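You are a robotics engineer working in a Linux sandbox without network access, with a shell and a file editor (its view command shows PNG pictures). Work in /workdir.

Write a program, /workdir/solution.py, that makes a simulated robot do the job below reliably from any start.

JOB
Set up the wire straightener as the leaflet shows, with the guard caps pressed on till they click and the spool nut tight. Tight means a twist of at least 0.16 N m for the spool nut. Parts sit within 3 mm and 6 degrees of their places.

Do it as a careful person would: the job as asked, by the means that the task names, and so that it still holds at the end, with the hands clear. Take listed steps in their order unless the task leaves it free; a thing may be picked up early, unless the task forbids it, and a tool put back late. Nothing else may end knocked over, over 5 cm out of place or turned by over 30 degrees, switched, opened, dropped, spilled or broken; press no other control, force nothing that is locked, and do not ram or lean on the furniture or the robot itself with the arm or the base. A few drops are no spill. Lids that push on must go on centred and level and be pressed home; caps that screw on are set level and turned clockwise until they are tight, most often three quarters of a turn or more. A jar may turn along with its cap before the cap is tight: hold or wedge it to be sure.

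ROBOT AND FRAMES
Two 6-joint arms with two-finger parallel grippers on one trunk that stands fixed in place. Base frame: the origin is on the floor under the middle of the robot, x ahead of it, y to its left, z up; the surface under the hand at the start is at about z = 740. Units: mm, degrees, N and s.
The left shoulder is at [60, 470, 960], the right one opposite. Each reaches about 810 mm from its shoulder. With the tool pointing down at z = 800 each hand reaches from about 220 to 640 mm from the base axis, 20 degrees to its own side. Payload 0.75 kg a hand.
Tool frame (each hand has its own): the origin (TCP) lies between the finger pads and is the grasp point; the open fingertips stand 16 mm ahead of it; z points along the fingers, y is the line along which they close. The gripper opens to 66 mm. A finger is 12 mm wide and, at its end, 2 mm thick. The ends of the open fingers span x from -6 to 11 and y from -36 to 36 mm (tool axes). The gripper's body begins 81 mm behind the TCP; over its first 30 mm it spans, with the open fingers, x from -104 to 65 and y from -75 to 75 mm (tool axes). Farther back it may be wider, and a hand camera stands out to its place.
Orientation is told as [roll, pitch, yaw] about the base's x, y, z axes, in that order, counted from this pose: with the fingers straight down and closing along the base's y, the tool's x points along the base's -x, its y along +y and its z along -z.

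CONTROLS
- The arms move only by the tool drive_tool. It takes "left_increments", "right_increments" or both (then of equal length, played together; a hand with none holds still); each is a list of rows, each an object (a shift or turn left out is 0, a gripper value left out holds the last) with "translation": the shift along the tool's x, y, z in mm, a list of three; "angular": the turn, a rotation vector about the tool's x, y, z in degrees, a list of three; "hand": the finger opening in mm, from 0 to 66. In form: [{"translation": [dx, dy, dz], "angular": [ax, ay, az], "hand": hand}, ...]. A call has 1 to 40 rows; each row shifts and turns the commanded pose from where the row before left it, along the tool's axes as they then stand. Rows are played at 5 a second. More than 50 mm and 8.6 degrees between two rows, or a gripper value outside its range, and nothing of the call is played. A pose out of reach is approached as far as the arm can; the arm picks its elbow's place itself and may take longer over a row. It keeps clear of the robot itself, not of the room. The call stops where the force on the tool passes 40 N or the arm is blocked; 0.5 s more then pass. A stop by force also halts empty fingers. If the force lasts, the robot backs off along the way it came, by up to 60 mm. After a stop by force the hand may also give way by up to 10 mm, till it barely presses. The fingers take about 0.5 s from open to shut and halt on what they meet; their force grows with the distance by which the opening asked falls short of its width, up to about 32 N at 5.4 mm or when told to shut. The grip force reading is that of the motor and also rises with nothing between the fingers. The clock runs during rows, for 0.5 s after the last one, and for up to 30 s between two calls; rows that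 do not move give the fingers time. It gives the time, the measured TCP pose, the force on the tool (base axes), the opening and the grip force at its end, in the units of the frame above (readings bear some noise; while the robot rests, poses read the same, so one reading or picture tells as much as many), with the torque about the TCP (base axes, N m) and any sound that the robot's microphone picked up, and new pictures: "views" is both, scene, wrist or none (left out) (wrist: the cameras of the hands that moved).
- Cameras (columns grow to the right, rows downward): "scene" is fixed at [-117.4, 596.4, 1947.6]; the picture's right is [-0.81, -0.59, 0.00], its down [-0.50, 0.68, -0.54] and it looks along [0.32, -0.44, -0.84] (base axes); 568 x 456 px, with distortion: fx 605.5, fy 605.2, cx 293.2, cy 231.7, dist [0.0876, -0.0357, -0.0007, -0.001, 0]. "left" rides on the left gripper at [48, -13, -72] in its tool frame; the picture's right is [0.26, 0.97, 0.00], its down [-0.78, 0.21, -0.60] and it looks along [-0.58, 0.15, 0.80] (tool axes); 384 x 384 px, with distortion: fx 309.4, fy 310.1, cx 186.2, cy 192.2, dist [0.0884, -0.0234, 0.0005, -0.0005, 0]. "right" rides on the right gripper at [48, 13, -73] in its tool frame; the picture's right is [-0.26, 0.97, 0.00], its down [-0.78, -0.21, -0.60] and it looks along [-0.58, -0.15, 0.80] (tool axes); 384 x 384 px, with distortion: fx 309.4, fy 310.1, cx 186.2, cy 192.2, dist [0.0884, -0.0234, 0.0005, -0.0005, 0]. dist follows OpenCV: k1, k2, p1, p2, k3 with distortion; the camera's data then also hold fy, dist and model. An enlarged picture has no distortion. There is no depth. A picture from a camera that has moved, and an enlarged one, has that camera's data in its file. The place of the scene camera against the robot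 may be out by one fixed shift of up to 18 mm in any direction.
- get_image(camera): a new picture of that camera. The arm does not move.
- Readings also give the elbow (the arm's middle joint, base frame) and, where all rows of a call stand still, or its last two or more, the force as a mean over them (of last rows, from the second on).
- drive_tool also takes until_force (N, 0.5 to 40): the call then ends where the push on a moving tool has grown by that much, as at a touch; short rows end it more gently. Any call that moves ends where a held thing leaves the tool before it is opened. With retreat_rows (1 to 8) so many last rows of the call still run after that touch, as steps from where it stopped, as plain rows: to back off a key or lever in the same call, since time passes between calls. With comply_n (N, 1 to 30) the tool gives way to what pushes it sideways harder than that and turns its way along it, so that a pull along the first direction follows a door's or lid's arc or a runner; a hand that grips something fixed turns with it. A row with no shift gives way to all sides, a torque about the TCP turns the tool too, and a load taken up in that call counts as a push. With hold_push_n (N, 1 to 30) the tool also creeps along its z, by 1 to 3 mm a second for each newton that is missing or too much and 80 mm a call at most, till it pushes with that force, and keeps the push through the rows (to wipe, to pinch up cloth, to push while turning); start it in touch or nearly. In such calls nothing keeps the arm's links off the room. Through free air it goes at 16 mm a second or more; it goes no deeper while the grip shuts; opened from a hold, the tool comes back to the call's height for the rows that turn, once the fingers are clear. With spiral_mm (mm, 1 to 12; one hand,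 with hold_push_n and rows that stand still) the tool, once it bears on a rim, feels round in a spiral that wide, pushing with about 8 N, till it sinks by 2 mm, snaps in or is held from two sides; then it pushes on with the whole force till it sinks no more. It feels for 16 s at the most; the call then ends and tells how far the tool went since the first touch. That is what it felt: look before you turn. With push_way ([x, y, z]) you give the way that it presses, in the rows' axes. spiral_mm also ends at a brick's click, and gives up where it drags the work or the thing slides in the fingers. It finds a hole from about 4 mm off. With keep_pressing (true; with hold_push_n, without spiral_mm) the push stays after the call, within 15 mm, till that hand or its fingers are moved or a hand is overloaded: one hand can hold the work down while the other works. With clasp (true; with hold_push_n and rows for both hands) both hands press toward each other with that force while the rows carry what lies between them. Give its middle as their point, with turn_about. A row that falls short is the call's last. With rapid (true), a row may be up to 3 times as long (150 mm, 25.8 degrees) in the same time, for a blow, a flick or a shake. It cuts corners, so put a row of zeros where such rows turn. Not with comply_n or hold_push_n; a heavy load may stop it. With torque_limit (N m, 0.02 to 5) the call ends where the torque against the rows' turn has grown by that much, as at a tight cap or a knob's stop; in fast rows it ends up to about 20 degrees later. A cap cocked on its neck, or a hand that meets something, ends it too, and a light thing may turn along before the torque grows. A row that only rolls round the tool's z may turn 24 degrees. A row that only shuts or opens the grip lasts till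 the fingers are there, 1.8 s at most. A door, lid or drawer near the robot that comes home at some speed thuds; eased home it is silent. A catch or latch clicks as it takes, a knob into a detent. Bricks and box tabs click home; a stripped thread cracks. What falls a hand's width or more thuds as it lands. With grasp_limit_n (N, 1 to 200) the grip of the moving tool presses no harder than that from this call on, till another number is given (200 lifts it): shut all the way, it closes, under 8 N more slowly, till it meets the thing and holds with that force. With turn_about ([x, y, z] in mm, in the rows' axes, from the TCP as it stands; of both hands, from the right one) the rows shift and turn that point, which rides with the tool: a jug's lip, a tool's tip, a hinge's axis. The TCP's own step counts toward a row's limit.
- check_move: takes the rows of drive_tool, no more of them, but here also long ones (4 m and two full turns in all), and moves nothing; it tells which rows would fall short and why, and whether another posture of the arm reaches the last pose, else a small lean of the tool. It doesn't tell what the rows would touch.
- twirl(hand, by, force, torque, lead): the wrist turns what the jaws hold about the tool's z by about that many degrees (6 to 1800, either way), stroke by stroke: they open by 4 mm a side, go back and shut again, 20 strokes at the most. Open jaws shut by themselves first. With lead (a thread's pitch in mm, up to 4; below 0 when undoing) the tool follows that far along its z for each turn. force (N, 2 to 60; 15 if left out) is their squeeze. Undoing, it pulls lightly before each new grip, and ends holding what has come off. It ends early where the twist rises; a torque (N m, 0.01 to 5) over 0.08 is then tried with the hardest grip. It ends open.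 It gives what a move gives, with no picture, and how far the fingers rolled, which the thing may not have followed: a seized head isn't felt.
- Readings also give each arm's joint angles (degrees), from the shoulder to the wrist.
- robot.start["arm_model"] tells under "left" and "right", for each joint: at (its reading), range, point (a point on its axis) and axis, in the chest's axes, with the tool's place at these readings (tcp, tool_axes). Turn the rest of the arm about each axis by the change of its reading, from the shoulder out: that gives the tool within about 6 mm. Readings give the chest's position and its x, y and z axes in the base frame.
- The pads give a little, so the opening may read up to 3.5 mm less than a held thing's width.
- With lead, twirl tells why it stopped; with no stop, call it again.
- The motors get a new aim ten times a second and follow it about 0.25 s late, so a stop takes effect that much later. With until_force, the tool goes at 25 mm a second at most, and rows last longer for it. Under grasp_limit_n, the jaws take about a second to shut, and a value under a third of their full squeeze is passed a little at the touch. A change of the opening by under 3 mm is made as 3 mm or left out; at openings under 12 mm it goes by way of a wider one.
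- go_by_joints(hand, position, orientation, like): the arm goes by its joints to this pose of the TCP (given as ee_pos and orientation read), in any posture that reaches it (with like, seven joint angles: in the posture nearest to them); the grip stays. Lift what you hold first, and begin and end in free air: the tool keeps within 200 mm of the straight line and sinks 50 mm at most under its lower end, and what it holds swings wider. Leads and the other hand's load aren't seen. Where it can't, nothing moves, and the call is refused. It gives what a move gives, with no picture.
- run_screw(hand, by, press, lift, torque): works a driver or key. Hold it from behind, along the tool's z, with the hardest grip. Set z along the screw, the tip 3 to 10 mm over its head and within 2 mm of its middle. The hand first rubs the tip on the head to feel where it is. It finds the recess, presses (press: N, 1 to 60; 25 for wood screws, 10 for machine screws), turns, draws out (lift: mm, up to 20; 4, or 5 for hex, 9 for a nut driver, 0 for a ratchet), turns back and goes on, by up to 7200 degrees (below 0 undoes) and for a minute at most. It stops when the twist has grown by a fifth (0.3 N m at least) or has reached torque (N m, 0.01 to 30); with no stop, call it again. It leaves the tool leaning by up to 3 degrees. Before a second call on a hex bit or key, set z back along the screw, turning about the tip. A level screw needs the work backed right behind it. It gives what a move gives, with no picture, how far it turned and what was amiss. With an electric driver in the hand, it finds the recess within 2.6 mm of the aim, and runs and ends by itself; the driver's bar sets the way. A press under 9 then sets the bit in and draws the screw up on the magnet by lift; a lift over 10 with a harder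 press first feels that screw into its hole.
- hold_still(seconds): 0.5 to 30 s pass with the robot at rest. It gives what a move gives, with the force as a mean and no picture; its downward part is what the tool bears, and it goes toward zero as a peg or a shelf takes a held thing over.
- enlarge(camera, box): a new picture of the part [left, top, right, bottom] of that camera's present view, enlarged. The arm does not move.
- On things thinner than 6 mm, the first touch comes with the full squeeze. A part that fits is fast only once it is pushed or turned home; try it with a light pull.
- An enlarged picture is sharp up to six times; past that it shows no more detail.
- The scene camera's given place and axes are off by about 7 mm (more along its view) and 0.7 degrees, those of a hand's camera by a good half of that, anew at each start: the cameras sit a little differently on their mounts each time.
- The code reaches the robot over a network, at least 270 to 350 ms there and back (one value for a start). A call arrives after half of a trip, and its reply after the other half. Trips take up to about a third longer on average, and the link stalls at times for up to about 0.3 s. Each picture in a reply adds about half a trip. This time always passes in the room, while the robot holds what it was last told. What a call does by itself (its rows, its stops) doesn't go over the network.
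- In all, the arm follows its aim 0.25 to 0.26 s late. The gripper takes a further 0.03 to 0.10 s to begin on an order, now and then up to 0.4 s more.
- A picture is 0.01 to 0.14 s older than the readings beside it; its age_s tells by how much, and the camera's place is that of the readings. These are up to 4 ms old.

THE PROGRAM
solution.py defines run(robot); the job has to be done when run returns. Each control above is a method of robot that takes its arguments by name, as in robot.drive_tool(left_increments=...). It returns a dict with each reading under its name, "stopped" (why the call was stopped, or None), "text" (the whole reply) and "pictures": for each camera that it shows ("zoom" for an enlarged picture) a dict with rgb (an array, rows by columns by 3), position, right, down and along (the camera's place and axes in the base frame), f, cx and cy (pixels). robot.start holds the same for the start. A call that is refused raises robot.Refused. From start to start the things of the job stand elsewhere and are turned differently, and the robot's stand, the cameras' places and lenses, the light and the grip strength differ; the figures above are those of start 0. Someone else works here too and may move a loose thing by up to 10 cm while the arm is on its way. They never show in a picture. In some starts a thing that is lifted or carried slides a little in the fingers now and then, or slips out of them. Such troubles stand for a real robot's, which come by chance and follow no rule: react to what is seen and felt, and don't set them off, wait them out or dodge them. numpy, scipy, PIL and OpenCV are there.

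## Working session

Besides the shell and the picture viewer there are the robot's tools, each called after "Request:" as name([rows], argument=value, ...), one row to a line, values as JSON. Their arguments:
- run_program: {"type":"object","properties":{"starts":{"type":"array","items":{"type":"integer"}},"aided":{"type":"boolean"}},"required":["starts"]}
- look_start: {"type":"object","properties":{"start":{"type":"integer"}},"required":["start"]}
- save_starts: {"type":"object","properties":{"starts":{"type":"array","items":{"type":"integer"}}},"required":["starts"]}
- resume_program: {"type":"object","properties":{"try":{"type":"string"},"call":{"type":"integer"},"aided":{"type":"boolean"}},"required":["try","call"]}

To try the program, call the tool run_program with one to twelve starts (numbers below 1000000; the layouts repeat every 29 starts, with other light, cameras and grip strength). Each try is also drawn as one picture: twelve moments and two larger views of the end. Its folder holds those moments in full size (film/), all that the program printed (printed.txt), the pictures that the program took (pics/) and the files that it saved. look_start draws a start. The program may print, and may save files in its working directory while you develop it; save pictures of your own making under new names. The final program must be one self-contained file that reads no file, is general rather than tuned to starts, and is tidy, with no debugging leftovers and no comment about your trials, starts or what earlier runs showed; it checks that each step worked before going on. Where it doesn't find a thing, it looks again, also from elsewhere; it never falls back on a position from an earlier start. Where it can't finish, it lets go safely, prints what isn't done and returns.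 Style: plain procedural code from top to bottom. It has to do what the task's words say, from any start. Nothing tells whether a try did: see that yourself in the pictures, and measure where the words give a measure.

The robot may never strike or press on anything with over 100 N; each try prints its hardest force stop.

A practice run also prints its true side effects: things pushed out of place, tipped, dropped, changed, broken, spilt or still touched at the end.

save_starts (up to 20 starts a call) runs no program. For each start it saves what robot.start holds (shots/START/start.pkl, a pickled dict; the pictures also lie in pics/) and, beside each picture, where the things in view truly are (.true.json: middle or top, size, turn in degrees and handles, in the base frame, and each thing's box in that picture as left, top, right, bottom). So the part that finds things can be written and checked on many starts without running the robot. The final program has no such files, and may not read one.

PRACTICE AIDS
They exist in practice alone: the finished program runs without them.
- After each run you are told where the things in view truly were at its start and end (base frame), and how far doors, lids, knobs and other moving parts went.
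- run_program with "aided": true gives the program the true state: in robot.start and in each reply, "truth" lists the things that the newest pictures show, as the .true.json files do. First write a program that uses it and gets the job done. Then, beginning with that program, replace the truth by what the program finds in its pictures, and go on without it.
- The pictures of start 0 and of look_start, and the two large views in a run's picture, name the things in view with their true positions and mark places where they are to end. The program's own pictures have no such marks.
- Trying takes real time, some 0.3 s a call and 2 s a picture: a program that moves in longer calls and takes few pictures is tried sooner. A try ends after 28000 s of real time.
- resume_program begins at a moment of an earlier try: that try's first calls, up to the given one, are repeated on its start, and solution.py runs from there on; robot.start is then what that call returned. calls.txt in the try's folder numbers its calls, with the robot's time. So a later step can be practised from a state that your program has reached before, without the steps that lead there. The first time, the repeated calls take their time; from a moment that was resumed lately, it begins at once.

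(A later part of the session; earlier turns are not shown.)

```bash
cd /workdir && cat src/a_geom.py src/b_vision.py src/c_models.py
```

```text
"""Sets up the wire straightener: guides, rollers, guard, caps, brake ring, spool and nut.

Units are mm, N and radians. A pose is a 4 x 4 matrix in the robot's base frame unless told otherwise.
"""
import re

import cv2
import numpy as np
from scipy.optimize import least_squares
from scipy.spatial import ConvexHull
from scipy.spatial.transform import Rotation

DEG = np.pi / 180
UP = np.array([0.0, 0.0, 1.0])
TABLE, BOARD, PLATE = 740.0, 749.0, 758.0

ARMS = {}
SCENE = {}


# ---------------------------------------------------------------- geometry

def unit(v):
    v = np.asarray(v, float)
    return v / (np.linalg.norm(v, axis=-1, keepdims=True) + 1e-12)


def frame(rot=np.eye(3), pos=(0, 0, 0)):
    pos = np.asarray(pos, float)
    out = np.zeros(np.broadcast_shapes(rot.shape[:-2], pos.shape[:-1]) + (4, 4))
    out[..., :3, :3], out[..., :3, 3], out[..., 3, 3] = rot, pos, 1
    return out


def shift(x, y, z):
    return frame(pos=(x, y, z))


def spin(axis, angle):
    """Poses that turn about the x, y or z axis (0, 1, 2) by one angle or an array of them."""
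    out = np.zeros(np.shape(angle) + (4, 4))
    i, j = (axis + 1) % 3, (axis + 2) % 3
    out[..., axis, axis] = out[..., 3, 3] = 1
    out[..., i, i] = out[..., j, j] = np.cos(angle)
    out[..., j, i], out[..., i, j] = np.sin(angle), -np.sin(angle)
    return out


def turn(vec):
    return cv2.Rodrigues(np.asarray(vec, float))[0]


def inv(pose):
    return np.linalg.inv(pose)


def carry(pose, pts):
    """Points given in the frame of a pose, or of each of an array of poses, in the outer frame."""
    return np.asarray(pts, float) @ np.swapaxes(pose[..., :3, :3], -1, -2) + (pose[:3, 3] if pose.ndim == 2 else pose[:, None, :3, 3])


def nudge(pose, step):
    """The pose after a shift and a rotation vector along its own axes."""
    return pose @ frame(turn(step[3:]), step[:3])


def gap(a, b):
    """The step that nudges pose a to pose b."""
    rel = inv(a) @ b
    return np.r_[rel[:3, 3], Rotation.from_matrix(rel[:3, :3]).as_rotvec()]


def heading(vec):
    return np.arctan2(vec[..., 1], vec[..., 0])


def slant(pose):
    """The angle between a pose's z axis and the vertical."""
    return np.arccos(np.clip(pose[..., 2, 2], -1, 1))


def flat_pose(x, y, z, yaw):
    return shift(x, y, z) @ spin(2, yaw)


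def levelled(base):
    """A fitted pose of the base, set level on the table."""
    return flat_pose(base[0, 3], base[1, 3], PLATE, heading(base[:, 0]))


def hand_pose(yaw, tilt):
    """The tool at the origin, fingers down and tilted toward the yaw's direction."""
    return spin(2, yaw) @ spin(1, np.pi - tilt)


# ---------------------------------------------------------------- fitting edge models to pictures
# A model is a function of the eye's place in the model's frame. It gives the edges seen from there, a row for each:
# point (3), direction (3), outward direction (3), colour of the inside against the outside (3, zero for any), weight.

ANY = (0, 0, 0)


def edge_rows(pts, along, outward, tint, weight=1.0):
    n = len(pts)
    return np.hstack([pts] + [np.broadcast_to(v, (n, 3)) for v in (along, outward, tint)] + [np.full((n, 1), weight)])


def line_edge(a, b, outward, tint, step, weight=1.0):
    a, b = np.array(a, float), np.array(b, float)
    n = max(2, int(np.linalg.norm(b - a) / step))
    return edge_rows(a + np.outer((np.arange(n) + 0.5) / n, b - a), unit(b - a), outward, tint, weight)


def circle_edge(centre, radius, n, tint, weight=1.0):
    phi = (np.arange(n) + 0.5) * 2 * np.pi / n
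    out = np.c_[np.cos(phi), np.sin(phi), np.zeros(n)]
    return edge_rows(centre + radius * out, np.c_[-out[:, 1], out[:, 0], out[:, 2]], out, tint, weight)


def box_edges(x, y, z, hx, hy, tint, step):
    return [line_edge((x + (a - b) * hx, y + (b + a) * hy, z), (x + (a + b) * hx, y + (b - a) * hy, z), (a, b, 0), tint, step)
            for a, b in ((1, 0), (-1, 0), (0, 1), (0, -1))]


def hidden(pts, eye, drums):
    """Which points the upright drums (x, y, radius, foot, top) hide from the eye."""
    out = np.zeros(len(pts), bool)
    ray = eye - pts
    rise = np.where(np.abs(ray[:, 2]) < 1e-6, 1e-6, ray[:, 2])
    level = (ray[:, :2] ** 2).sum(1) + 1e-9
    for x, y, radius, foot, top in drums:
        a, b = (foot - pts[:, 2]) / rise, (top - pts[:, 2]) / rise
        low, high = np.maximum(np.minimum(a, b), 0), np.minimum(np.maximum(a, b), 1)
        rel = pts[:, :2] - (x, y)
        nearest = np.clip(-(rel * ray[:, :2]).sum(1) / level, low, high)
        out |= (high > low) & (((rel + nearest[:, None] * ray[:, :2]) ** 2).sum(1) < radius ** 2)
    return out


def lathe_edges(profile, creases, eye, n=64):
    """Edges of a turned part. Its profile (radius, height) runs from the lower bore out, up and in."""
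    profile = np.array(profile, float)
    run = np.diff(profile, axis=0)
    face = unit(np.c_[run[:, 1], -run[:, 0]])
    walls = [(a, b) for a, b in zip(profile, profile[1:]) if b[1] - a[1] > 2]
    rows = []
    for j, (radius, z) in enumerate(profile):
        bore = j in (0, len(run))
        ring = circle_edge((0, 0, z), radius, n // 2 if bore else n, (-1, -1, -1) if bore else ANY)
        ray = unit(eye - ring[:, :3])
        ray = np.c_[(ray * ring[:, 6:9]).sum(1), ray[:, 2]]
        before, after = face[max(j - 1, 0)], face[min(j, len(run) - 1)]
        front = np.c_[ray @ before > 0, ray @ after > 0]
        if bore:
            rows.append(ring[(ray @ before > 0.15) & (radius > 0)])
        elif before[0] * after[1] > before[1] * after[0]:
            out = unit(before + after)
            ring[:, 6:9] = ring[:, 6:9] * out[0] + (0, 0, out[1])
            rows.append(ring[front.sum(1) == 1])
            if j in creases:
                ring[:, 12] = 0.4
                rows.append(ring[front.all(1)])
    far = np.hypot(eye[0], eye[1])
    for a, b in walls:
        for sign in (1, -1) if far > a[0] + 1 else ():
            phi = heading(eye) + sign * np.arccos(a[0] / far)
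            out = np.array([np.cos(phi), np.sin(phi), 0])
            rows.append(line_edge(out * a[0] + UP * a[1], out * b[0] + UP * b[1], out, ANY, 8 * profile[:, 0].max() / n))
    rows = np.vstack(rows)
    return rows[~hidden(rows[:, :3], eye, [(0, 0, min(a[0], b[0]) - 0.15, a[1] + 0.05, b[1] - 0.05) for a, b in walls])]


def prism_edges(outline, half, eye, step, tint):
    """Edges of a plate with a convex outline (anticlockwise in x, y) between z = -half and half."""
    outline = np.c_[outline, np.zeros(len(outline))]
    ahead = np.roll(outline, -1, 0)
    face = unit(np.cross(ahead - outline, UP))
    front = ((eye - outline) * face).sum(1) > 0
    rows = []
    for k, (a, b, out) in enumerate(zip(outline, ahead, face)):
        for sign in (1, -1):
            shown = eye[2] * sign > half
            if shown or front[k]:
                inner = shown and front[k]
                rows.append(line_edge(a + sign * half * UP, b + sign * half * UP, out + sign * UP, ANY if inner else tint, step, 0.3 if inner else 1))
        if front[k] != front[k - 1]:
            rows.append(line_edge(a - half * UP, a + half * UP, out + face[k - 1], tint, step))
    return rows


def picture(rgb, f, centre, camera):
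    """A picture made ready for fitting; "free" marks the pixels that nothing near the camera covers."""
    img = np.float32(rgb)
    soft = cv2.GaussianBlur(img, (0, 0), 1.0)
    return {"rgb": img, "f": f, "c": np.array(centre, float), "camera": camera, "free": np.ones(img.shape[:2], np.uint8),
            "gain": 100 / (cv2.GaussianBlur(img.mean(2), (0, 0), 5) + 12),
            "gx": cv2.Sobel(soft, -1, 1, 0, scale=1 / 8), "gy": cv2.Sobel(soft, -1, 0, 1, scale=1 / 8)}


def pixels(pic, pts):
    """The pixels of points given in the camera's frame."""
    return pts[..., :2] / np.maximum(pts[..., 2:], 1.0) * pic["f"] + pic["c"]


def project(pic, pts):
    return pixels(pic, carry(inv(pic["camera"]), pts))


def ground(pic, uv, height):
    """The points at this height that the pixels show."""
    uv = np.asarray(uv, float)
    ray = np.concatenate([(uv - pic["c"]) / pic["f"], np.ones(uv.shape[:-1] + (1,))], -1) @ pic["camera"][:3, :3].T
    eye = pic["camera"][:3, 3]
    return eye + ray * (height - eye[2]) / np.minimum(ray[..., 2:], -0.02)


def sample(img, uv):
    out = cv2.remap(img, np.float32(uv).reshape(-1, uv.shape[-2], 2), None, cv2.INTER_LINEAR, borderMode=cv2.BORDER_REPLICATE)
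    return out.reshape(uv.shape[:-1] + img.shape[2:])


def in_view(pic, uv):
    keep = (uv > 3).all(-1) & (uv < np.array(pic["free"].shape[::-1]) - 4).all(-1)
    keep[keep] = pic["free"][uv[keep, 1].astype(int), uv[keep, 0].astype(int)] > 0
    return keep


def cover(pic, pts, margin):
    """Marks the pixels within the outline of these points as covered."""
    hull = cv2.convexHull(np.int32(np.clip(project(pic, pts), -9000, 9000)))
    cv2.fillConvexPoly(pic["free"], hull, 0)
    cv2.polylines(pic["free"], [hull], True, 0, 2 * int(margin) + 1)


def view_edges(pic, seen, rows):
    """For a model at the pose "seen" in the camera's frame: which edges are in view, their pixels, their normals."""
    pts = carry(seen, rows[:, :3])
    uv = pixels(pic, pts)
    normal = unit(pixels(pic, pts + 0.1 * rows[:, 3:6] @ seen[:3, :3].T) - uv)[:, ::-1] * (1, -1)
    side = ((pixels(pic, pts + 0.1 * rows[:, 6:9] @ seen[:3, :3].T) - uv) * normal).sum(1)
    return (pts[:, 2] > 20) & in_view(pic, uv), uv, normal * np.where(side < 0, -1, 1)[:, None]


def edge_strength(pic, uv, normal, tint):
    """The contrast across each edge, at pixels uv (edges by places by 2)."""
    step = -(sample(pic["gx"], uv) * normal[:, None, :1] + sample(pic["gy"], uv) * normal[:, None, 1:])
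    signed = np.maximum((step * unit(tint)[:, None]).sum(2), 0)
    return np.where(np.abs(tint).sum(1)[:, None] > 0, signed, np.linalg.norm(step, axis=2))


def match(pic, model, pose, reach):
    """For each edge in view: the offset to the picture's edge, its weight, the trust in it, its slope with the pose."""
    seen = inv(pic["camera"]) @ pose
    rows = model(inv(seen)[:3, 3])
    keep, uv, normal = view_edges(pic, seen, rows)
    if not keep.any():
        return np.zeros((0, 9))
    rows, uv, normal = rows[keep], uv[keep], normal[keep]
    steps = np.arange(-np.ceil(2 * reach + 1), np.ceil(2 * reach + 1) + 0.1, 0.5)
    power = edge_strength(pic, uv[:, None] + steps[:, None] * normal[:, None], normal, rows[:, 9:12]) * sample(pic["gain"], uv[:, None])
    mid = power[:, 1:-1]
    worth = (mid >= power[:, :-2]) * (mid > power[:, 2:]) * mid / (mid + 8) * np.exp(-0.5 * (steps[1:-1] / (1.3 * reach)) ** 2)
    i, k = np.arange(len(rows)), worth.argmax(1) + 1
    wide = cv2.blur(np.float32(power), (3, 1))
    a, b, c = wide[i, k - 1], wide[i, k], wide[i, k + 1]
    offset = steps[k] + 0.5 * np.clip(0.5 * (a - c) / np.minimum(a - 2 * b + c, -1e-6), -1, 1)
    trust = (worth.max(1) > 0) * power[i, k] ** 2 / (power[i, k] ** 2 + 6)
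    pts = carry(seen, rows[:, :3])
    slope = np.c_[normal, -(normal * pts[:, :2]).sum(1) / pts[:, 2]] * pic["f"] / pts[:, 2:] @ seen[:3, :3]
    return np.c_[offset, rows[:, 12], trust, slope, np.cross(rows[:, :3], slope)]


def fit(views, pose, spread, reach, prior=None):
    """Fits one pose to (picture, model) pairs. Spread tells how far it may stray from the prior, along its own axes."""
    prior = pose if prior is None else prior
    stiff = np.diag(1 / np.asarray(spread, float) ** 2)
    for radius in [r for r in (16, 11, 8, 5.5, 4, 2.8, 2) if r < reach] + [1.5, 1.5]:
        found = np.vstack([match(pic, model, pose, radius) for pic, model in views])
        if len(found) < 12:
            return {"pose": prior, "score": 0.0, "count": 0, "info": np.zeros((6, 6))}
        offset, weight, trust, slope = found[:, 0], found[:, 1], found[:, 2], found[:, 3:]
        step = np.zeros(6)
        for width in (1.0, 0.7, 0.5, 0.45):
            pull = slope.T * trust * weight / (1 + ((offset - slope @ step) / (width * radius)) ** 2) ** 2 / (0.5 * radius) ** 2
            step = np.linalg.solve(pull @ slope + stiff, pull @ offset + stiff @ gap(pose, prior))
        pose = nudge(pose, step)
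    good = trust * np.exp(-0.5 * ((offset - slope @ step) / 1.2) ** 2)
    return {"pose": pose, "score": good @ weight / weight.sum(), "count": good.sum(), "info": pull @ slope}


def seek(pic, model, pose, reach, twists=(0,), scales=(1,)):
    """Slides, twists and scales a model over the picture to where its edges fit best."""
    seen = inv(pic["camera"]) @ pose
    rows = model(inv(seen)[:3, 3])
    keep = view_edges(pic, seen, rows)[0]
    if keep.sum() < 12:
        return pose
    rows = rows[keep][::max(1, keep.sum() // 120)]
    pitch = max(1.5, reach / 14)
    blur = {k: cv2.GaussianBlur(pic[k] * (pic["gain"] * pic["free"])[..., None], (0, 0), pitch * 0.7) * pitch for k in ("gx", "gy")}
    line = np.arange(-np.ceil(reach / pitch), np.ceil(reach / pitch) + 1) * pitch
    shifts = np.stack(np.meshgrid(line, line), -1).reshape(-1, 2)
    mid = carry(seen, rows[:, :3].mean(0))
    best, most = seen, -1
    for twist in twists:
        for scale in scales:
            rot = turn(unit(mid) * twist * DEG)
            moved = frame(rot, mid / scale - rot @ mid) @ seen
            _, uv, normal = view_edges(pic, moved, rows)
            power = edge_strength(blur, uv[:, None] + shifts, normal, rows[:, 9:12])
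            total = rows[:, 12] @ (power / (power + 8)) * (1 - 0.1 * (shifts ** 2).sum(1) / reach ** 2)
            if total.max() > most:
                aim = unit(np.r_[pixels(pic, mid) + shifts[total.argmax()] - pic["c"], pic["f"]])
                best, most = frame(turn(np.cross(unit(mid), aim))) @ moved, total.max()
    return pic["camera"] @ best


# ---------------------------------------------------------------- the parts, the base and the hand
# Turned parts have their origin in the middle and z along the bore. A guide has it at its shoulder, x across its faces.
# The base has its origin in the middle of the plate's top, x away from the spindle and y away from the label.

ROLLER = [(4.2, -9), (10.6, -9), (11, -8.6), (11, -1.16), (10, 0), (11, 1.16), (11, 8.6), (10.6, 9), (4.2, 9)], (1, 3, 5, 7)
LATHES = {
    "brass roller": ROLLER,
    "nylon roller": ROLLER,
    "cap": ([(4, -8), (9, -8), (9, 5.6), (8.3, 7.3), (7, 8), (0, 8)], (1, 4)),
    "ring": ([(5.55, -5), (20, -5), (20, 5), (5.55, 5)], (1, 2)),
    "spool": ([(5.65, -17), (26.64, -17), (27, -16.64), (27, -14.25), (25.2, -14.25), (25.2, 14.25), (27, 14.25),
               (27, 16.64), (26.64, 17), (5.65, 17)], (1, 8)),
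    "nut": ([(4.3, -8), (8.5, -8), (8.5, -2.25), (14.2, -2.25), (14.2, 8), (4.3, 8)], (1, 3, 4)),
}
GUIDE_OUTLINE = [(9 * np.cos(a), 24 + 9 * np.sin(a)) for a in np.arange(0, 181, 15) * DEG] + [(-9, 0), (9, 0)]
SLOTS = [(-72, 0), (142.8, 0)]
BACK_PINS = [(-12, 10.5), (32, 10.5), (76, 10.5)]
FRONT_PINS = [(10, -10.5), (54, -10.5)]
POSTS = [(-40, 18), (104, -18)]
SPINDLE = (-125, 0)
# radius round the z axis, lowest and highest z, width in the grip, height of the grip
SIZES = {"brass roller": (11, -9, 9, 22, 0), "nylon roller": (11, -9, 9, 22, 0), "cap": (9, -8, 8, 18, 0), "ring": (20, -5, 5, 40, 0),
         "spool": (27, -17, 17, 54, 4), "nut": (14.2, -8, 8, 28.4, 3), "guide": (9, -11, 33, 18, 18), "guard": (88, -3, 3, 56, 0)}
EITHER_WAY_UP = ("brass roller", "nylon roller", "ring", "spool")
# x, y, radius of the shoulder, its height, radius of the tip, its height
PEGS = ([(*p, 7, 12.8, 2.9, 30.7) for p in BACK_PINS + FRONT_PINS] + [(*p, 7, 32.2, 2.4, 48.2) for p in POSTS]
        + [(*SPINDLE, 0, 0, 2.85, 59)])


def guide_edges(eye):
    order = [1, 2, 0]
    eye = eye[order]
    rows = prism_edges(GUIDE_OUTLINE, 4, eye, 1.3, (-0.6, -0.5, 1))
    if abs(unit(eye)[2]) > 0.3:
        rows.append(circle_edge((0, 22, 4 * np.sign(eye[2])), 4.5, 24, (1, 0, 0)))
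    rows = np.vstack(rows)
    rows[:, :9] = rows[:, :9].reshape(-1, 3, 3)[:, :, np.argsort(order)].reshape(-1, 9)
    return rows


def guard_edges(eye):
    rows = prism_edges([(84, 28), (-84, 28), (-84, -28), (84, -28)], 3, eye, 2.5, (1, -0.6, -0.4))
    return np.vstack(rows + [circle_edge((72 * sign, -18 * sign, 3), 4.15, 24, ANY, 0.3) for sign in (1, -1)])


def part_model(kind):
    if kind in LATHES:
        return lambda eye: lathe_edges(*LATHES[kind], eye)
    return guide_edges if kind == "guide" else guard_edges


def part_points(kind):
    """Points on the outside of a part that span it."""
    if kind in LATHES:
        return np.vstack([circle_edge((0, 0, z), r, 16, ANY)[:, :3] for r, z in LATHES[kind][0][1:-1]])
    if kind == "guard":
        return np.array([(x, y, z) for x in np.linspace(-84, 84, 9) for y in (-28, 28) for z in (-3, 3)])
    return np.array([(x, y, z) for x in (-4, 4) for y, z in GUIDE_OUTLINE] + [(x, y, -11) for x in (-2.5, 2.5) for y in (-6, 6)])


def base_edges(eye):
    """The edges of the base that the parts on it leave in view, and those of the guard once it is on."""
    steel = (1, 0.3, 0.5)
    rows = box_edges(0, 0, 0, 160, 45, (-1, 0.3, 0), 3)
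    for side in rows:
        if (eye - side[0, :3]) @ side[0, 6:9] > 0:
            side[:, 9:] = (0, 1, 1, 0.3)
    rows += box_edges(10, -36, 0, 50.2, 5.65, steel, 3)
    for x, y in SLOTS:
        rows += box_edges(x, y, 0, 2.75, 6.3, (0, -1, -1), 1.8)
    seated = [(part["kind"], inv(SCENE["base"]) @ part["pose"]) for part in SCENE["parts"] if part["seat"] is not None]
    drums = [(*pose[:2, 3], SIZES[kind][0] + 2, pose[2, 3] + SIZES[kind][1] - 2, pose[2, 3] + SIZES[kind][2] + 2) for kind, pose in seated if kind != "guard"]
    for x, y, wide, shoulder, narrow, tip in PEGS:
        rows.append(circle_edge((x, y, tip), narrow, 12, steel))
        drums.append((x, y, narrow + 2, shoulder, tip - 0.5))
        if wide:
            rows.append(circle_edge((x, y, shoulder), wide, 24, steel))
            drums.append((x, y, wide + 0.6, 0, shoulder - 0.5))
    rows = np.vstack(rows)
    for pose in [pose for kind, pose in seated if kind == "guard"]:
        ray = eye - rows[:, :3]
        through = carry(inv(pose), rows[:, :3] + ray * (pose[2, 3] - rows[:, 2:3]) / ray[:, 2:])
        guard = guard_edges(carry(inv(pose), eye))[:-48]
        guard[:, :9] = np.hstack([carry(pose, guard[:, :3]), guard[:, 3:6] @ pose[:3, :3].T, guard[:, 6:9] @ pose[:3, :3].T])
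        rows = np.vstack([rows[(rows[:, 2] > 32) | (np.abs(through[:, :2]) > (91, 35)).any(1)], guard])
    return rows[~hidden(rows[:, :3], eye, drums)]


def finger_corners(opening, side, back):
    """The corners of one finger in the tool's frame, from its tip to z = back."""
    tip = np.array([(-2.2, 0, 16.3), (7.7, 0, 16.3), (7.7, 1.7, 16.3), (-2.2, 1.7, 16.3)])
    root = np.array([(-16.5, 3.9, -24), (15.6, 3.9, -24), (15.6, 19.7, -24), (-16.5, 11, -24)])
    return (np.vstack([tip, tip + (root - tip) * (16.3 - back) / 40.3]) + (0, opening / 2, 0)) * (1, side, 1)


def finger_model(opening):
    def edges(eye):
        rows = []
        for side in (1, -1):
            pts = finger_corners(opening, side, -24)
            hull = ConvexHull((pts - eye)[:, :2] / (pts - eye)[:, 2:]).vertices
            for a, b in zip(hull, np.roll(hull, 1)):
                if min(a, b) < 4:
                    out = unit((pts[a] + pts[b]) / 2 - 0.7 * pts[:4].mean(0) - 0.3 * pts[4:].mean(0))
                    rows.append(line_edge(pts[a], pts[b], out, (-1, -1, -1), 1.4))
        return np.vstack(rows)
    return edges


def hand_points(opening):
    """Points on the fingers, the camera, the gripper's body and the wrist, in the tool's frame."""
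    pts = []
    for side in (1, -1):
        for back in (16.3, 11, 5, -3, -12, -24, -40, -60):
            corners = finger_corners(opening, side, back)[4:]
            pts += [corners, (corners[2:3] + corners[3:]) / 2]
    for xs, half, z in (((30, 66), 32, -64), ((-25, 25), 75, -81), ((-104, -65), 45, -97), ((-135, -45, 60), 50, -150), ((-55, 55), 55, -210)):
        pts.append([(x, y, z) for x in xs for y in np.linspace(-half, half, 5)])
    return np.vstack(pts)
```

```bash
cd /workdir && cat src/d_arm.py src/e_calib.py
```

```text
# ---------------------------------------------------------------- moving the arms
# Joint angles are counted about the axes z, y, y, z, y, z of the upright arm. The true angles are those read plus
# the arm's "offset"; "bend" is what is left between the flange and the fingers.

UPPER_ARM, UPPER_LEAN, FOREARM, HAND = 305.85, 11.23 * DEG, 300.0, 199.8
JOINT_LOW = np.array([-170, -100, 41, -150, 12, -168]) * DEG
JOINT_HIGH = np.array([170, 67, 165, 150, 121, 168]) * DEG
JOINT_STIFFNESS = np.array([43, 265, 227, 10.4, 37.2, 10.4]) * 1000
CRUISE = 862.0


def flange_pose(arm, q):
    q = np.moveaxis(q, -1, 0)
    upper = shift(*arm["shoulder"]) @ spin(2, q[0]) @ spin(1, q[1] + UPPER_LEAN) @ shift(0, 0, UPPER_ARM)
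    wrist = upper @ spin(1, q[2] - UPPER_LEAN) @ shift(0, 0, FOREARM)
    return wrist @ spin(2, q[3]) @ spin(1, q[4]) @ spin(2, q[5]) @ shift(0, 0, HAND)


def flange_angles(arm, pose):
    """The elbow-up joint angles for one pose or an array of them; out of reach, the elbow is straight."""
    wrist = pose[..., :3, 3] - HAND * pose[..., :3, 2] - arm["shoulder"]
    elbow = np.arccos(np.clip(((wrist ** 2).sum(-1) - UPPER_ARM ** 2 - FOREARM ** 2) / (2 * UPPER_ARM * FOREARM), -1, 1))
    upper = (np.arctan2(np.hypot(wrist[..., 0], wrist[..., 1]), wrist[..., 2])
             - np.arctan2(FOREARM * np.sin(elbow), UPPER_ARM + FOREARM * np.cos(elbow)))
    rest = spin(1, -upper - elbow) @ spin(2, -heading(wrist)) @ pose
    return np.stack([heading(wrist), upper - UPPER_LEAN, elbow + UPPER_LEAN, heading(rest[..., 2]), slant(rest),
                     np.arctan2(rest[..., 2, 1], -rest[..., 2, 0])], -1)


def tool_pose(arm, q=None):
    """Where the fingers truly are at these joint readings, or at the present ones."""
    return flange_pose(arm, (arm["q"] if q is None else q) + arm["offset"]) @ arm["bend"]


def tool_angles(arm, pose):
    return flange_angles(arm, pose @ inv(arm["bend"])) - arm["offset"]


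def reachable(arm, pose):
    q = tool_angles(arm, pose)
    clear_of_trunk = q[..., 0] * arm["side"] > -67 * DEG
    return ((q > JOINT_LOW) & (q < JOINT_HIGH)).all(-1) & (q[..., 2] + arm["offset"][2] > JOINT_LOW[2]) & clear_of_trunk


def take_readings(reply):
    for hand, arm in ARMS.items():
        if hand + "_ee_pos" in reply:
            rot = Rotation.from_euler("xyz", reply[hand + "_orientation"], degrees=True).as_matrix()
            arm["read"] = frame(rot, reply[hand + "_ee_pos"]) @ spin(1, np.pi)
            arm["q"] = flange_angles(arm, arm["read"])
            arm["width"] = reply[hand + "_gripper_width"]
            arm["force"] = np.array(reply[hand + "_wrist_force"])


def call(control, **options):
    reply = getattr(SCENE["robot"], control)(**options)
    take_readings(reply)
    SCENE["sounds"] += re.findall("snap|click|pop", str(reply.get("heard")))
    return reply


def joint_lag(arm, q, sense):
    """How far the command has to lead each joint: its sag, and its friction against the sense (-1 to 1) of its move."""
    lever = UPPER_ARM * np.sin(q[1] + UPPER_LEAN) + FOREARM * np.sin(q[1] + q[2])
    friction = np.array([0.13, 0.35 + 0.0011 * lever, 0.22, 0.16, 0.2, 0.17])
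    return arm["sag"] + (np.array([0, -0.0026 * lever, -0.4, 0, 0, 0]) + sense * friction) * DEG


def play(arm, commands, opening=None, **options):
    """Drives the arm through commanded poses. After a stop the command is only roughly known."""
    rows, reply = [], None
    for command in commands:
        step = gap(arm["command"], command)
        for left in range(int(max(np.linalg.norm(step[:3]) / 48, np.linalg.norm(step[3:]) / (8.3 * DEG))) + 1, 0, -1):
            step = gap(arm["command"], command) / left
            arm["command"] = nudge(arm["command"], step)
            rows.append({"translation": step[:3].tolist(), "angular": (step[3:] / DEG).tolist()})
            if opening is not None:
                rows[-1]["hand"] = float(np.clip(opening, 0, 66))
    for first in range(0, len(rows), 40):
        reply = call("drive_tool", **{arm["hand"] + "_increments": rows[first:first + 40]}, **options)
        if "out of reach" in reply["text"]:
            reply = dict(reply, stopped="out of reach")
        if reply["stopped"]:
            lose_command(arm)
            break
    return reply


def lose_command(arm):
    arm.update(command=arm["read"], known=False, sense=np.zeros(6))


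def regain_command(arm):
    """Gives the arm an absolute command where it is, so that the steps that follow add up to known poses."""
    arm["sag"] = np.zeros(6)
    command = flange_pose(arm, arm["q"] + joint_lag(arm, arm["q"], 0))
    angles = Rotation.from_matrix((command @ spin(1, np.pi))[:3, :3]).as_euler("xyz", degrees=True)
    like = np.insert(arm["q"] / DEG * (arm["side"] * -1.0) ** np.array([1, 0, 0, 1, 0, 1]), 2, 0)
    try:
        call("go_by_joints", hand=arm["hand"], position=command[:3, 3].tolist(), orientation=angles.tolist(), like=like.tolist())
    except SCENE["robot"].Refused:
        trace("REFUSED")
        return
    arm.update(command=command, known=True, sense=np.zeros(6))


def follow(arm, path, opening=None, free=True, push=0, **options):
    """Leads the joints along a path of readings, pushing straight down with a force for each of them.
    In free air, what is left of the lag is learned from the result."""
    commands, last = [], arm["q"]
    for q, force in zip(path, np.broadcast_to(push, len(path))):
        arm["sense"] = np.clip(arm["sense"] + (q - last) / (0.12 * DEG), -1, 1)
        levers = (tool_pose(arm, q)[2, 3] - tool_pose(arm, q + 0.001 * np.eye(6))[:, 2, 3]) / 0.001
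        commands.append(q + joint_lag(arm, q, arm["sense"]) + force * levers / JOINT_STIFFNESS)
        last = q
    reply = play(arm, flange_pose(arm, np.array(commands)), opening, **options)
    if free and not reply["stopped"]:
        arm["sag"] = np.clip(arm["sag"] + np.clip(0.6 * (last - arm["q"]), -0.6 * DEG, 0.6 * DEG), -1.2 * DEG, 1.2 * DEG)
        arm["known"] &= np.linalg.norm(tool_pose(arm)[:3, 3] - tool_pose(arm, last)[:3, 3]) < 12
    return reply


def eased(n):
    """Fractions of a move, row by row, that start and end gently."""
    part = np.arange(1, n + 1) / n
    return (part + (1 - np.cos(np.pi * part)) / 2) / 2


def straight(arm, goal, pace=20, opening=None, **options):
    """Moves the fingers in a straight line, by about pace mm a row."""
    start = tool_pose(arm)
    step = gap(start, goal)
    n = int(max(np.linalg.norm(step[:3]) / pace, np.linalg.norm(step[3:]) / (5 * DEG))) + 1
    return follow(arm, tool_angles(arm, np.array([nudge(start, step * part) for part in eased(n)])), opening, **options)


def settle(arm, goal, within, tries=4):
    """Corrects the fingers' place until they are this near to the goal, level and in height."""
    for _ in range(tries):
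        miss = goal[:3, 3] - tool_pose(arm)[:3, 3]
        if np.hypot(miss[0], miss[1]) < within[0] and abs(miss[2]) < within[1]:
            return
        straight(arm, goal)


def set_fingers(arm, opening, rows=1, **options):
    return play(arm, [arm["command"]] * rows, opening, **options)


def travel(arm, goal, opening=None):
    """Goes to a pose by the joints, with the fingers above everything on the table for the way across."""
    start, end = arm["q"], tool_angles(arm, goal)
    here = tool_pose(arm)
    far = np.linalg.norm(goal[:2, 3] - here[:2, 3]) + 150 * np.linalg.norm(gap(here, goal)[3:])
    part = np.linspace(0, 1, 60)
    poses = tool_pose(arm, start + np.outer(part, end - start))
    floor = min(CRUISE, max(here[2, 3], goal[2, 3]) + far / 2)
    poses[:, 2, 3] = np.maximum(poses[:, 2, 3], floor)
    poses[1:-1] = [within_reach(arm, pose) for pose in poses[1:-1]]
    poses = np.concatenate([frame(here[:3, :3], np.linspace(here[:3, 3], poses[0, :3, 3], 15)), poses,
                            frame(goal[:3, :3], np.linspace(poses[-1, :3, 3], goal[:3, 3], 15))])
    path = tool_angles(arm, poses)
    path[:, 5] = np.unwrap(path[:, 5])
    path[0], path[-1] = start, end
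    moves = np.diff(tool_pose(arm, path)[:, :3, 3], axis=0)
    length = np.r_[0, np.cumsum(np.maximum(np.linalg.norm(moves, axis=1) / 30, np.abs(np.diff(path, axis=0)).max(1) / (6 * DEG)) + 1e-6)]
    marks = eased(int(length[-1]) + 1) * length[-1]
    reply = follow(arm, np.stack([np.interp(marks, length, joint) for joint in path.T], -1), opening)
    if reply["stopped"] in (None, "out of reach"):
        if not arm["known"]:
            regain_command(arm)
        if 6 < np.linalg.norm(gap(tool_pose(arm), goal)[:3]) < 25:
            straight(arm, goal)
    return np.linalg.norm(gap(tool_pose(arm), goal)[:3]) < 8


def within_reach(arm, pose):
    """A pose drawn in toward the shoulder as far as the elbow and the tall things in the room need."""
    inward = unit((arm["shoulder"] - pose[:3, 3]) * (1, 1, 0))
    poses = frame(pose[:3, :3], pose[:3, 3] + np.outer(np.arange(0, 150, 5), inward))
    bent = tool_angles(arm, poses)[:, 2] + min(0, arm["offset"][2]) > JOINT_LOW[2] - 3 * DEG
    tall = [one for one in SCENE["fixtures"] if one[6] > 800 and level_gap(pose[:3, 3], [one]) < 200]
    return poses[np.argmax(2 * bent + (headroom(poses, 66, tall) > 3))]


def snap(arm, middle=None, radius=None, fingers=True):
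    """A picture from the hand's camera: all of its view, or enlarged round a ball. The fingers count as covered."""
    camera = tool_pose(arm) @ arm["mount"]
    box = [0, 0, 384, 384]
    if middle is not None:
        seen = carry(inv(camera), middle)
        half = np.clip(arm["f"] * radius / max(seen[2], 20), 32, 192)
        corner = np.clip(pixels(arm, seen) - half, 0, 384 - 2 * half)
        box = [int(v) for v in (*corner, *(np.floor(corner) + int(2 * half)))]
    zoom = call("enlarge", camera=arm["hand"], box=box)["pictures"]["zoom"]
    pic = picture(zoom["rgb"] * arm["balance"], zoom["f"], (zoom["cx"], zoom["cy"]), camera)
    for side in (1, -1) if fingers else ():
        cover(pic, carry(tool_pose(arm), finger_corners(arm["width"], side, -48)), 1 + pic["f"] / 150)
    return pic


# ---------------------------------------------------------------- calibration

def wake(robot):
    """Sets up what is known before anything has been looked at."""
    SCENE.clear()
    SCENE.update(robot=robot, sounds=[], boards=[], fixtures=[], parts=[], base=None, load=None, dice=np.random.default_rng(0))
    for hand, side in (("left", 1), ("right", -1)):
        shoulder = np.add(robot.start["chest position"], robot.start["arm_model"][hand]["point"][1])
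        ARMS[hand] = {"hand": hand, "side": side, "shoulder": np.round(shoulder), "offset": np.zeros(6), "bend": np.eye(4),
                      "balance": np.ones(3)}
    take_readings(robot.start)
    for hand, arm in ARMS.items():
        shot = robot.start["pictures"][hand]
        axes = Rotation.from_matrix(np.array([shot["right"], shot["down"], shot["along"]]).T).as_matrix()
        arm.update(mount=inv(arm["read"]) @ frame(axes, shot["position"]), f=shot["f"], c=np.array([shot["cx"], shot["cy"]]))
        lose_command(arm)
        regain_command(arm)


def aim(arm, target, yaw, pitch, distance):
    """The tool's pose from which the camera sees the target just ahead of the fingertips, pitch off the vertical."""
    ray = unit(np.array([-0.36, 0.1 * arm["side"], 0.93]))
    pose = hand_pose(yaw, pitch - 21 * DEG)
    return frame(pose[:3, :3], target - carry(pose, arm["mount"][:3, 3] + ray * distance))


def outward(arm, point):
    return heading(point - arm["shoulder"])


def park(arm):
    return travel(arm, shift(300, 400 * arm["side"], 950) @ hand_pose(0, 0))


def take_turn(arm):
    """Parks the other arm, if it is out over the table's middle, and gives this one."""
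    for other in ARMS.values():
        if other is not arm and other["read"][1, 3] * other["side"] < 330:
            park(other)
    return arm


def find_mount(arm):
    """Finds where the camera sits on the hand from the outlines of the fingers."""
    views = []
    for opening in (14, 40, 66):
        set_fingers(arm, opening, 3)
        pic = snap(arm, fingers=False)
        pic["camera"] = arm["mount"]
        views.append((pic, finger_model(arm["width"])))
    fits = [fit(views, seek(*view, np.eye(4), 36, scales=(0.86, 0.93, 1, 1.07, 1.14)), [4, 4, 6, 0.005, 0.005, 0.005], 9, np.eye(4))
            for view in views]
    best = max(fits, key=lambda found: found["score"])
    trace("mount", arm["hand"], np.round(gap(np.eye(4), best["pose"]), 3), [round(f["score"], 2) for f in fits])
    if best["score"] > 0.6:
        arm["mount"] = inv(best["pose"]) @ arm["mount"]
    return best["score"] > 0.6


def calibrate(sightings):
    """Finds the joint offsets of both arms, and the base's pose, that best explain the sightings of the base."""
    scale = np.tile(np.r_[np.full(6, 2 * DEG), np.full(3, 1.0), np.full(3, 0.3 * DEG)], 2)
    first = SCENE["base"]

    def misfit(x):
        for arm, part in zip(ARMS.values(), (x[:24] * scale).reshape(2, 12)):
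            arm.update(offset=part[:6], bend=nudge(np.eye(4), part[6:]))
        SCENE["base"] = flat_pose(first[0, 3] + x[24], first[1, 3] + x[25], PLATE, heading(first[:, 0]) + x[26] * DEG)
        return np.concatenate([white @ gap(tool_pose(arm, q) @ seen, SCENE["base"]) for arm, q, seen, white in sightings] + [x[:24]])

    left = misfit(least_squares(misfit, np.zeros(27), loss="soft_l1", f_scale=2, max_nfev=30).x)
    trace("calibrate", np.round(np.sqrt((left[:-24].reshape(-1, 6) ** 2).mean(1)), 1), [np.round(a["offset"] / DEG, 1) for a in ARMS.values()])


def sighting(arm, found):
    """What one fit of the base tells: the joint readings, its pose in the tool's frame, and the weights of its errors."""
    seen = inv(tool_pose(arm)) @ found["pose"]
    rot = seen[:3, :3].T
    lever = np.block([[rot, rot @ np.cross(seen[:3, 3], np.eye(3))], [np.zeros((3, 3)), rot]])
    blur = lever @ np.diag([0.4] * 3 + [0.12 * DEG] * 3) ** 2 @ lever.T + 4 * inv(found["info"] + 1e-4 * np.eye(6))
    return arm, arm["q"], seen, inv(np.linalg.cholesky(blur))


def log_colours(pic, blur):
    """Brightness, redness and yellowness, as logarithms."""
    r, g, b = np.moveaxis(np.log(cv2.GaussianBlur(pic["rgb"], (0, 0), blur) + 6), -1, 0)
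    return g, r - g, g - b


def spot_base(pic):
    """Fits the base to the largest green patch in a picture. Gives the fit and the patch's middle."""
    _, red, yellow = log_colours(pic, 1.5)
    green = np.uint8((red < -0.22) & (yellow > -0.12) & (pic["free"] > 0))
    count, labels = cv2.connectedComponents(cv2.morphologyEx(green, cv2.MORPH_OPEN, np.ones((5, 5), np.uint8)))
    patches = [ground(pic, np.argwhere(labels == label)[:, ::-1], PLATE)[:, :2] for label in range(1, count)]
    patches = sorted((np.float32(pts) for pts in patches if pts[:, 0].mean() < 800 and abs(pts[:, 1].mean()) < 350), key=len, reverse=True)
    if not patches or len(patches[0]) < 500:
        return None, None
    pts = patches[0]
    for more in patches[1:]:
        short, long = np.sort(cv2.minAreaRect(np.vstack([pts, more]))[1])
        pts = np.vstack([pts, more]) if short < 118 and long < 360 else pts
    (x, y), size, angle = cv2.minAreaRect(pts)
    yaw = angle * DEG + (size[1] > size[0]) * np.pi / 2
    spare = max(0, 320 - max(size)) / 2
    guesses = [flat_pose(x, y, PLATE, yaw + flip) @ shift(along, 0, 0) for flip in (0, np.pi) for along in ({-spare, 0, spare} if spare > 12 else {0})]
    fits = [fit([(pic, base_edges)], seek(pic, base_edges, guess, 24, (-4, -2, 0, 2, 4), (0.94, 1, 1.06)), [20, 20, 20, 0.1, 0.1, 0.1], 9)
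            for guess in guesses]
    trace("spot", round(x), round(y), np.round(size), [round(f["score"], 2) for f in fits])
    return max(fits, key=lambda found: found["score"]), np.array([x, y, PLATE])


def find_base(arm):
    """Searches the middle of the table for the base. Gives its fit, or None."""
    for x, y in ((420, 0), (330, 0), (540, 0), (430, 130), (430, -130)):
        target = np.array([x, y, PLATE])
        for _ in range(3):
            travel(arm, within_reach(arm, aim(arm, target, outward(arm, target), 30 * DEG, 350)))
            found, target = spot_base(snap(arm))
            if found is None:
                break
            if found["score"] > 0.65 and found["count"] > 200:
                return found
    return None


def see_base(pic):
    """Fits the base within some centimetres of where it is believed to be."""
    start = seek(pic, base_edges, SCENE["base"], 45, (-4, -2, 0, 2, 4), (0.93, 1, 1.07))
    return fit([(pic, base_edges)], start, [20, 20, 20, 0.1, 0.1, 0.1], 9)


def label_colours(pic, base):
    """The colours that a picture shows of the base's white label."""
    uv = project(pic, carry(base, [(x, y, 0) for x in range(-38, 59, 2) for y in (-39, -36, -33)]))
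    return sample(pic["rgb"], uv[None])[0][in_view(pic, uv)]


def learn_arms():
    """Calibrates both hands' cameras and arms on the base. Tells whether that worked."""
    sightings = []
    for arm in ARMS.values():
        park(arm)
    for arm in ARMS.values():
        for x, y in ((470, 380), (420, 250), (480, 450)):
            travel(arm, shift(x, y * arm["side"], 880) @ hand_pose(0, -10 * DEG))
            if find_mount(arm):
                break
        found = find_base(arm)
        if found is None:
            return False
        if SCENE["base"] is None:
            SCENE["base"] = found["pose"]
        sightings.append(sighting(arm, found))
        calibrate(sightings)
        label = np.zeros((0, 3))
        ends = sorted((carry(SCENE["base"], (x, 0, 0)) for x in (-70, 70)), key=lambda p: np.linalg.norm(p - arm["shoulder"]))
        for end, swing, pitch, distance in ((0, -65, 25, 210), (0, 0, 5, 230), (0, 65, 25, 210), (1, 25, 50, 200), (1, -25, 40, 260), (0, 0, 55, 190)):
            pose = aim(arm, ends[end], outward(arm, ends[end]) + swing * DEG, pitch * DEG, distance)
            pose[2, 3] = max(pose[2, 3], CRUISE)
            travel(arm, within_reach(arm, pose))
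            pic = snap(arm)
            found = see_base(pic)
            trace("view", round(found["score"], 2), round(found["count"]))
            if found["score"] > 0.65 and found["count"] > 100:
                sightings.append(sighting(arm, found))
                calibrate(sightings)
                label = np.vstack([label, label_colours(pic, found["pose"])])
        if len(label) > 40:
            white = np.median(label[label.sum(1) >= np.median(label.sum(1))], 0)
            arm["balance"] = np.clip(white.mean() / white * (1.01, 1, 0.985), 0.85, 1.15) ** 1.25
            trace("balance", arm["balance"])
        park(arm)
        if sum(other is arm for other, *_ in sightings) < 3:
            return False
    return True
```

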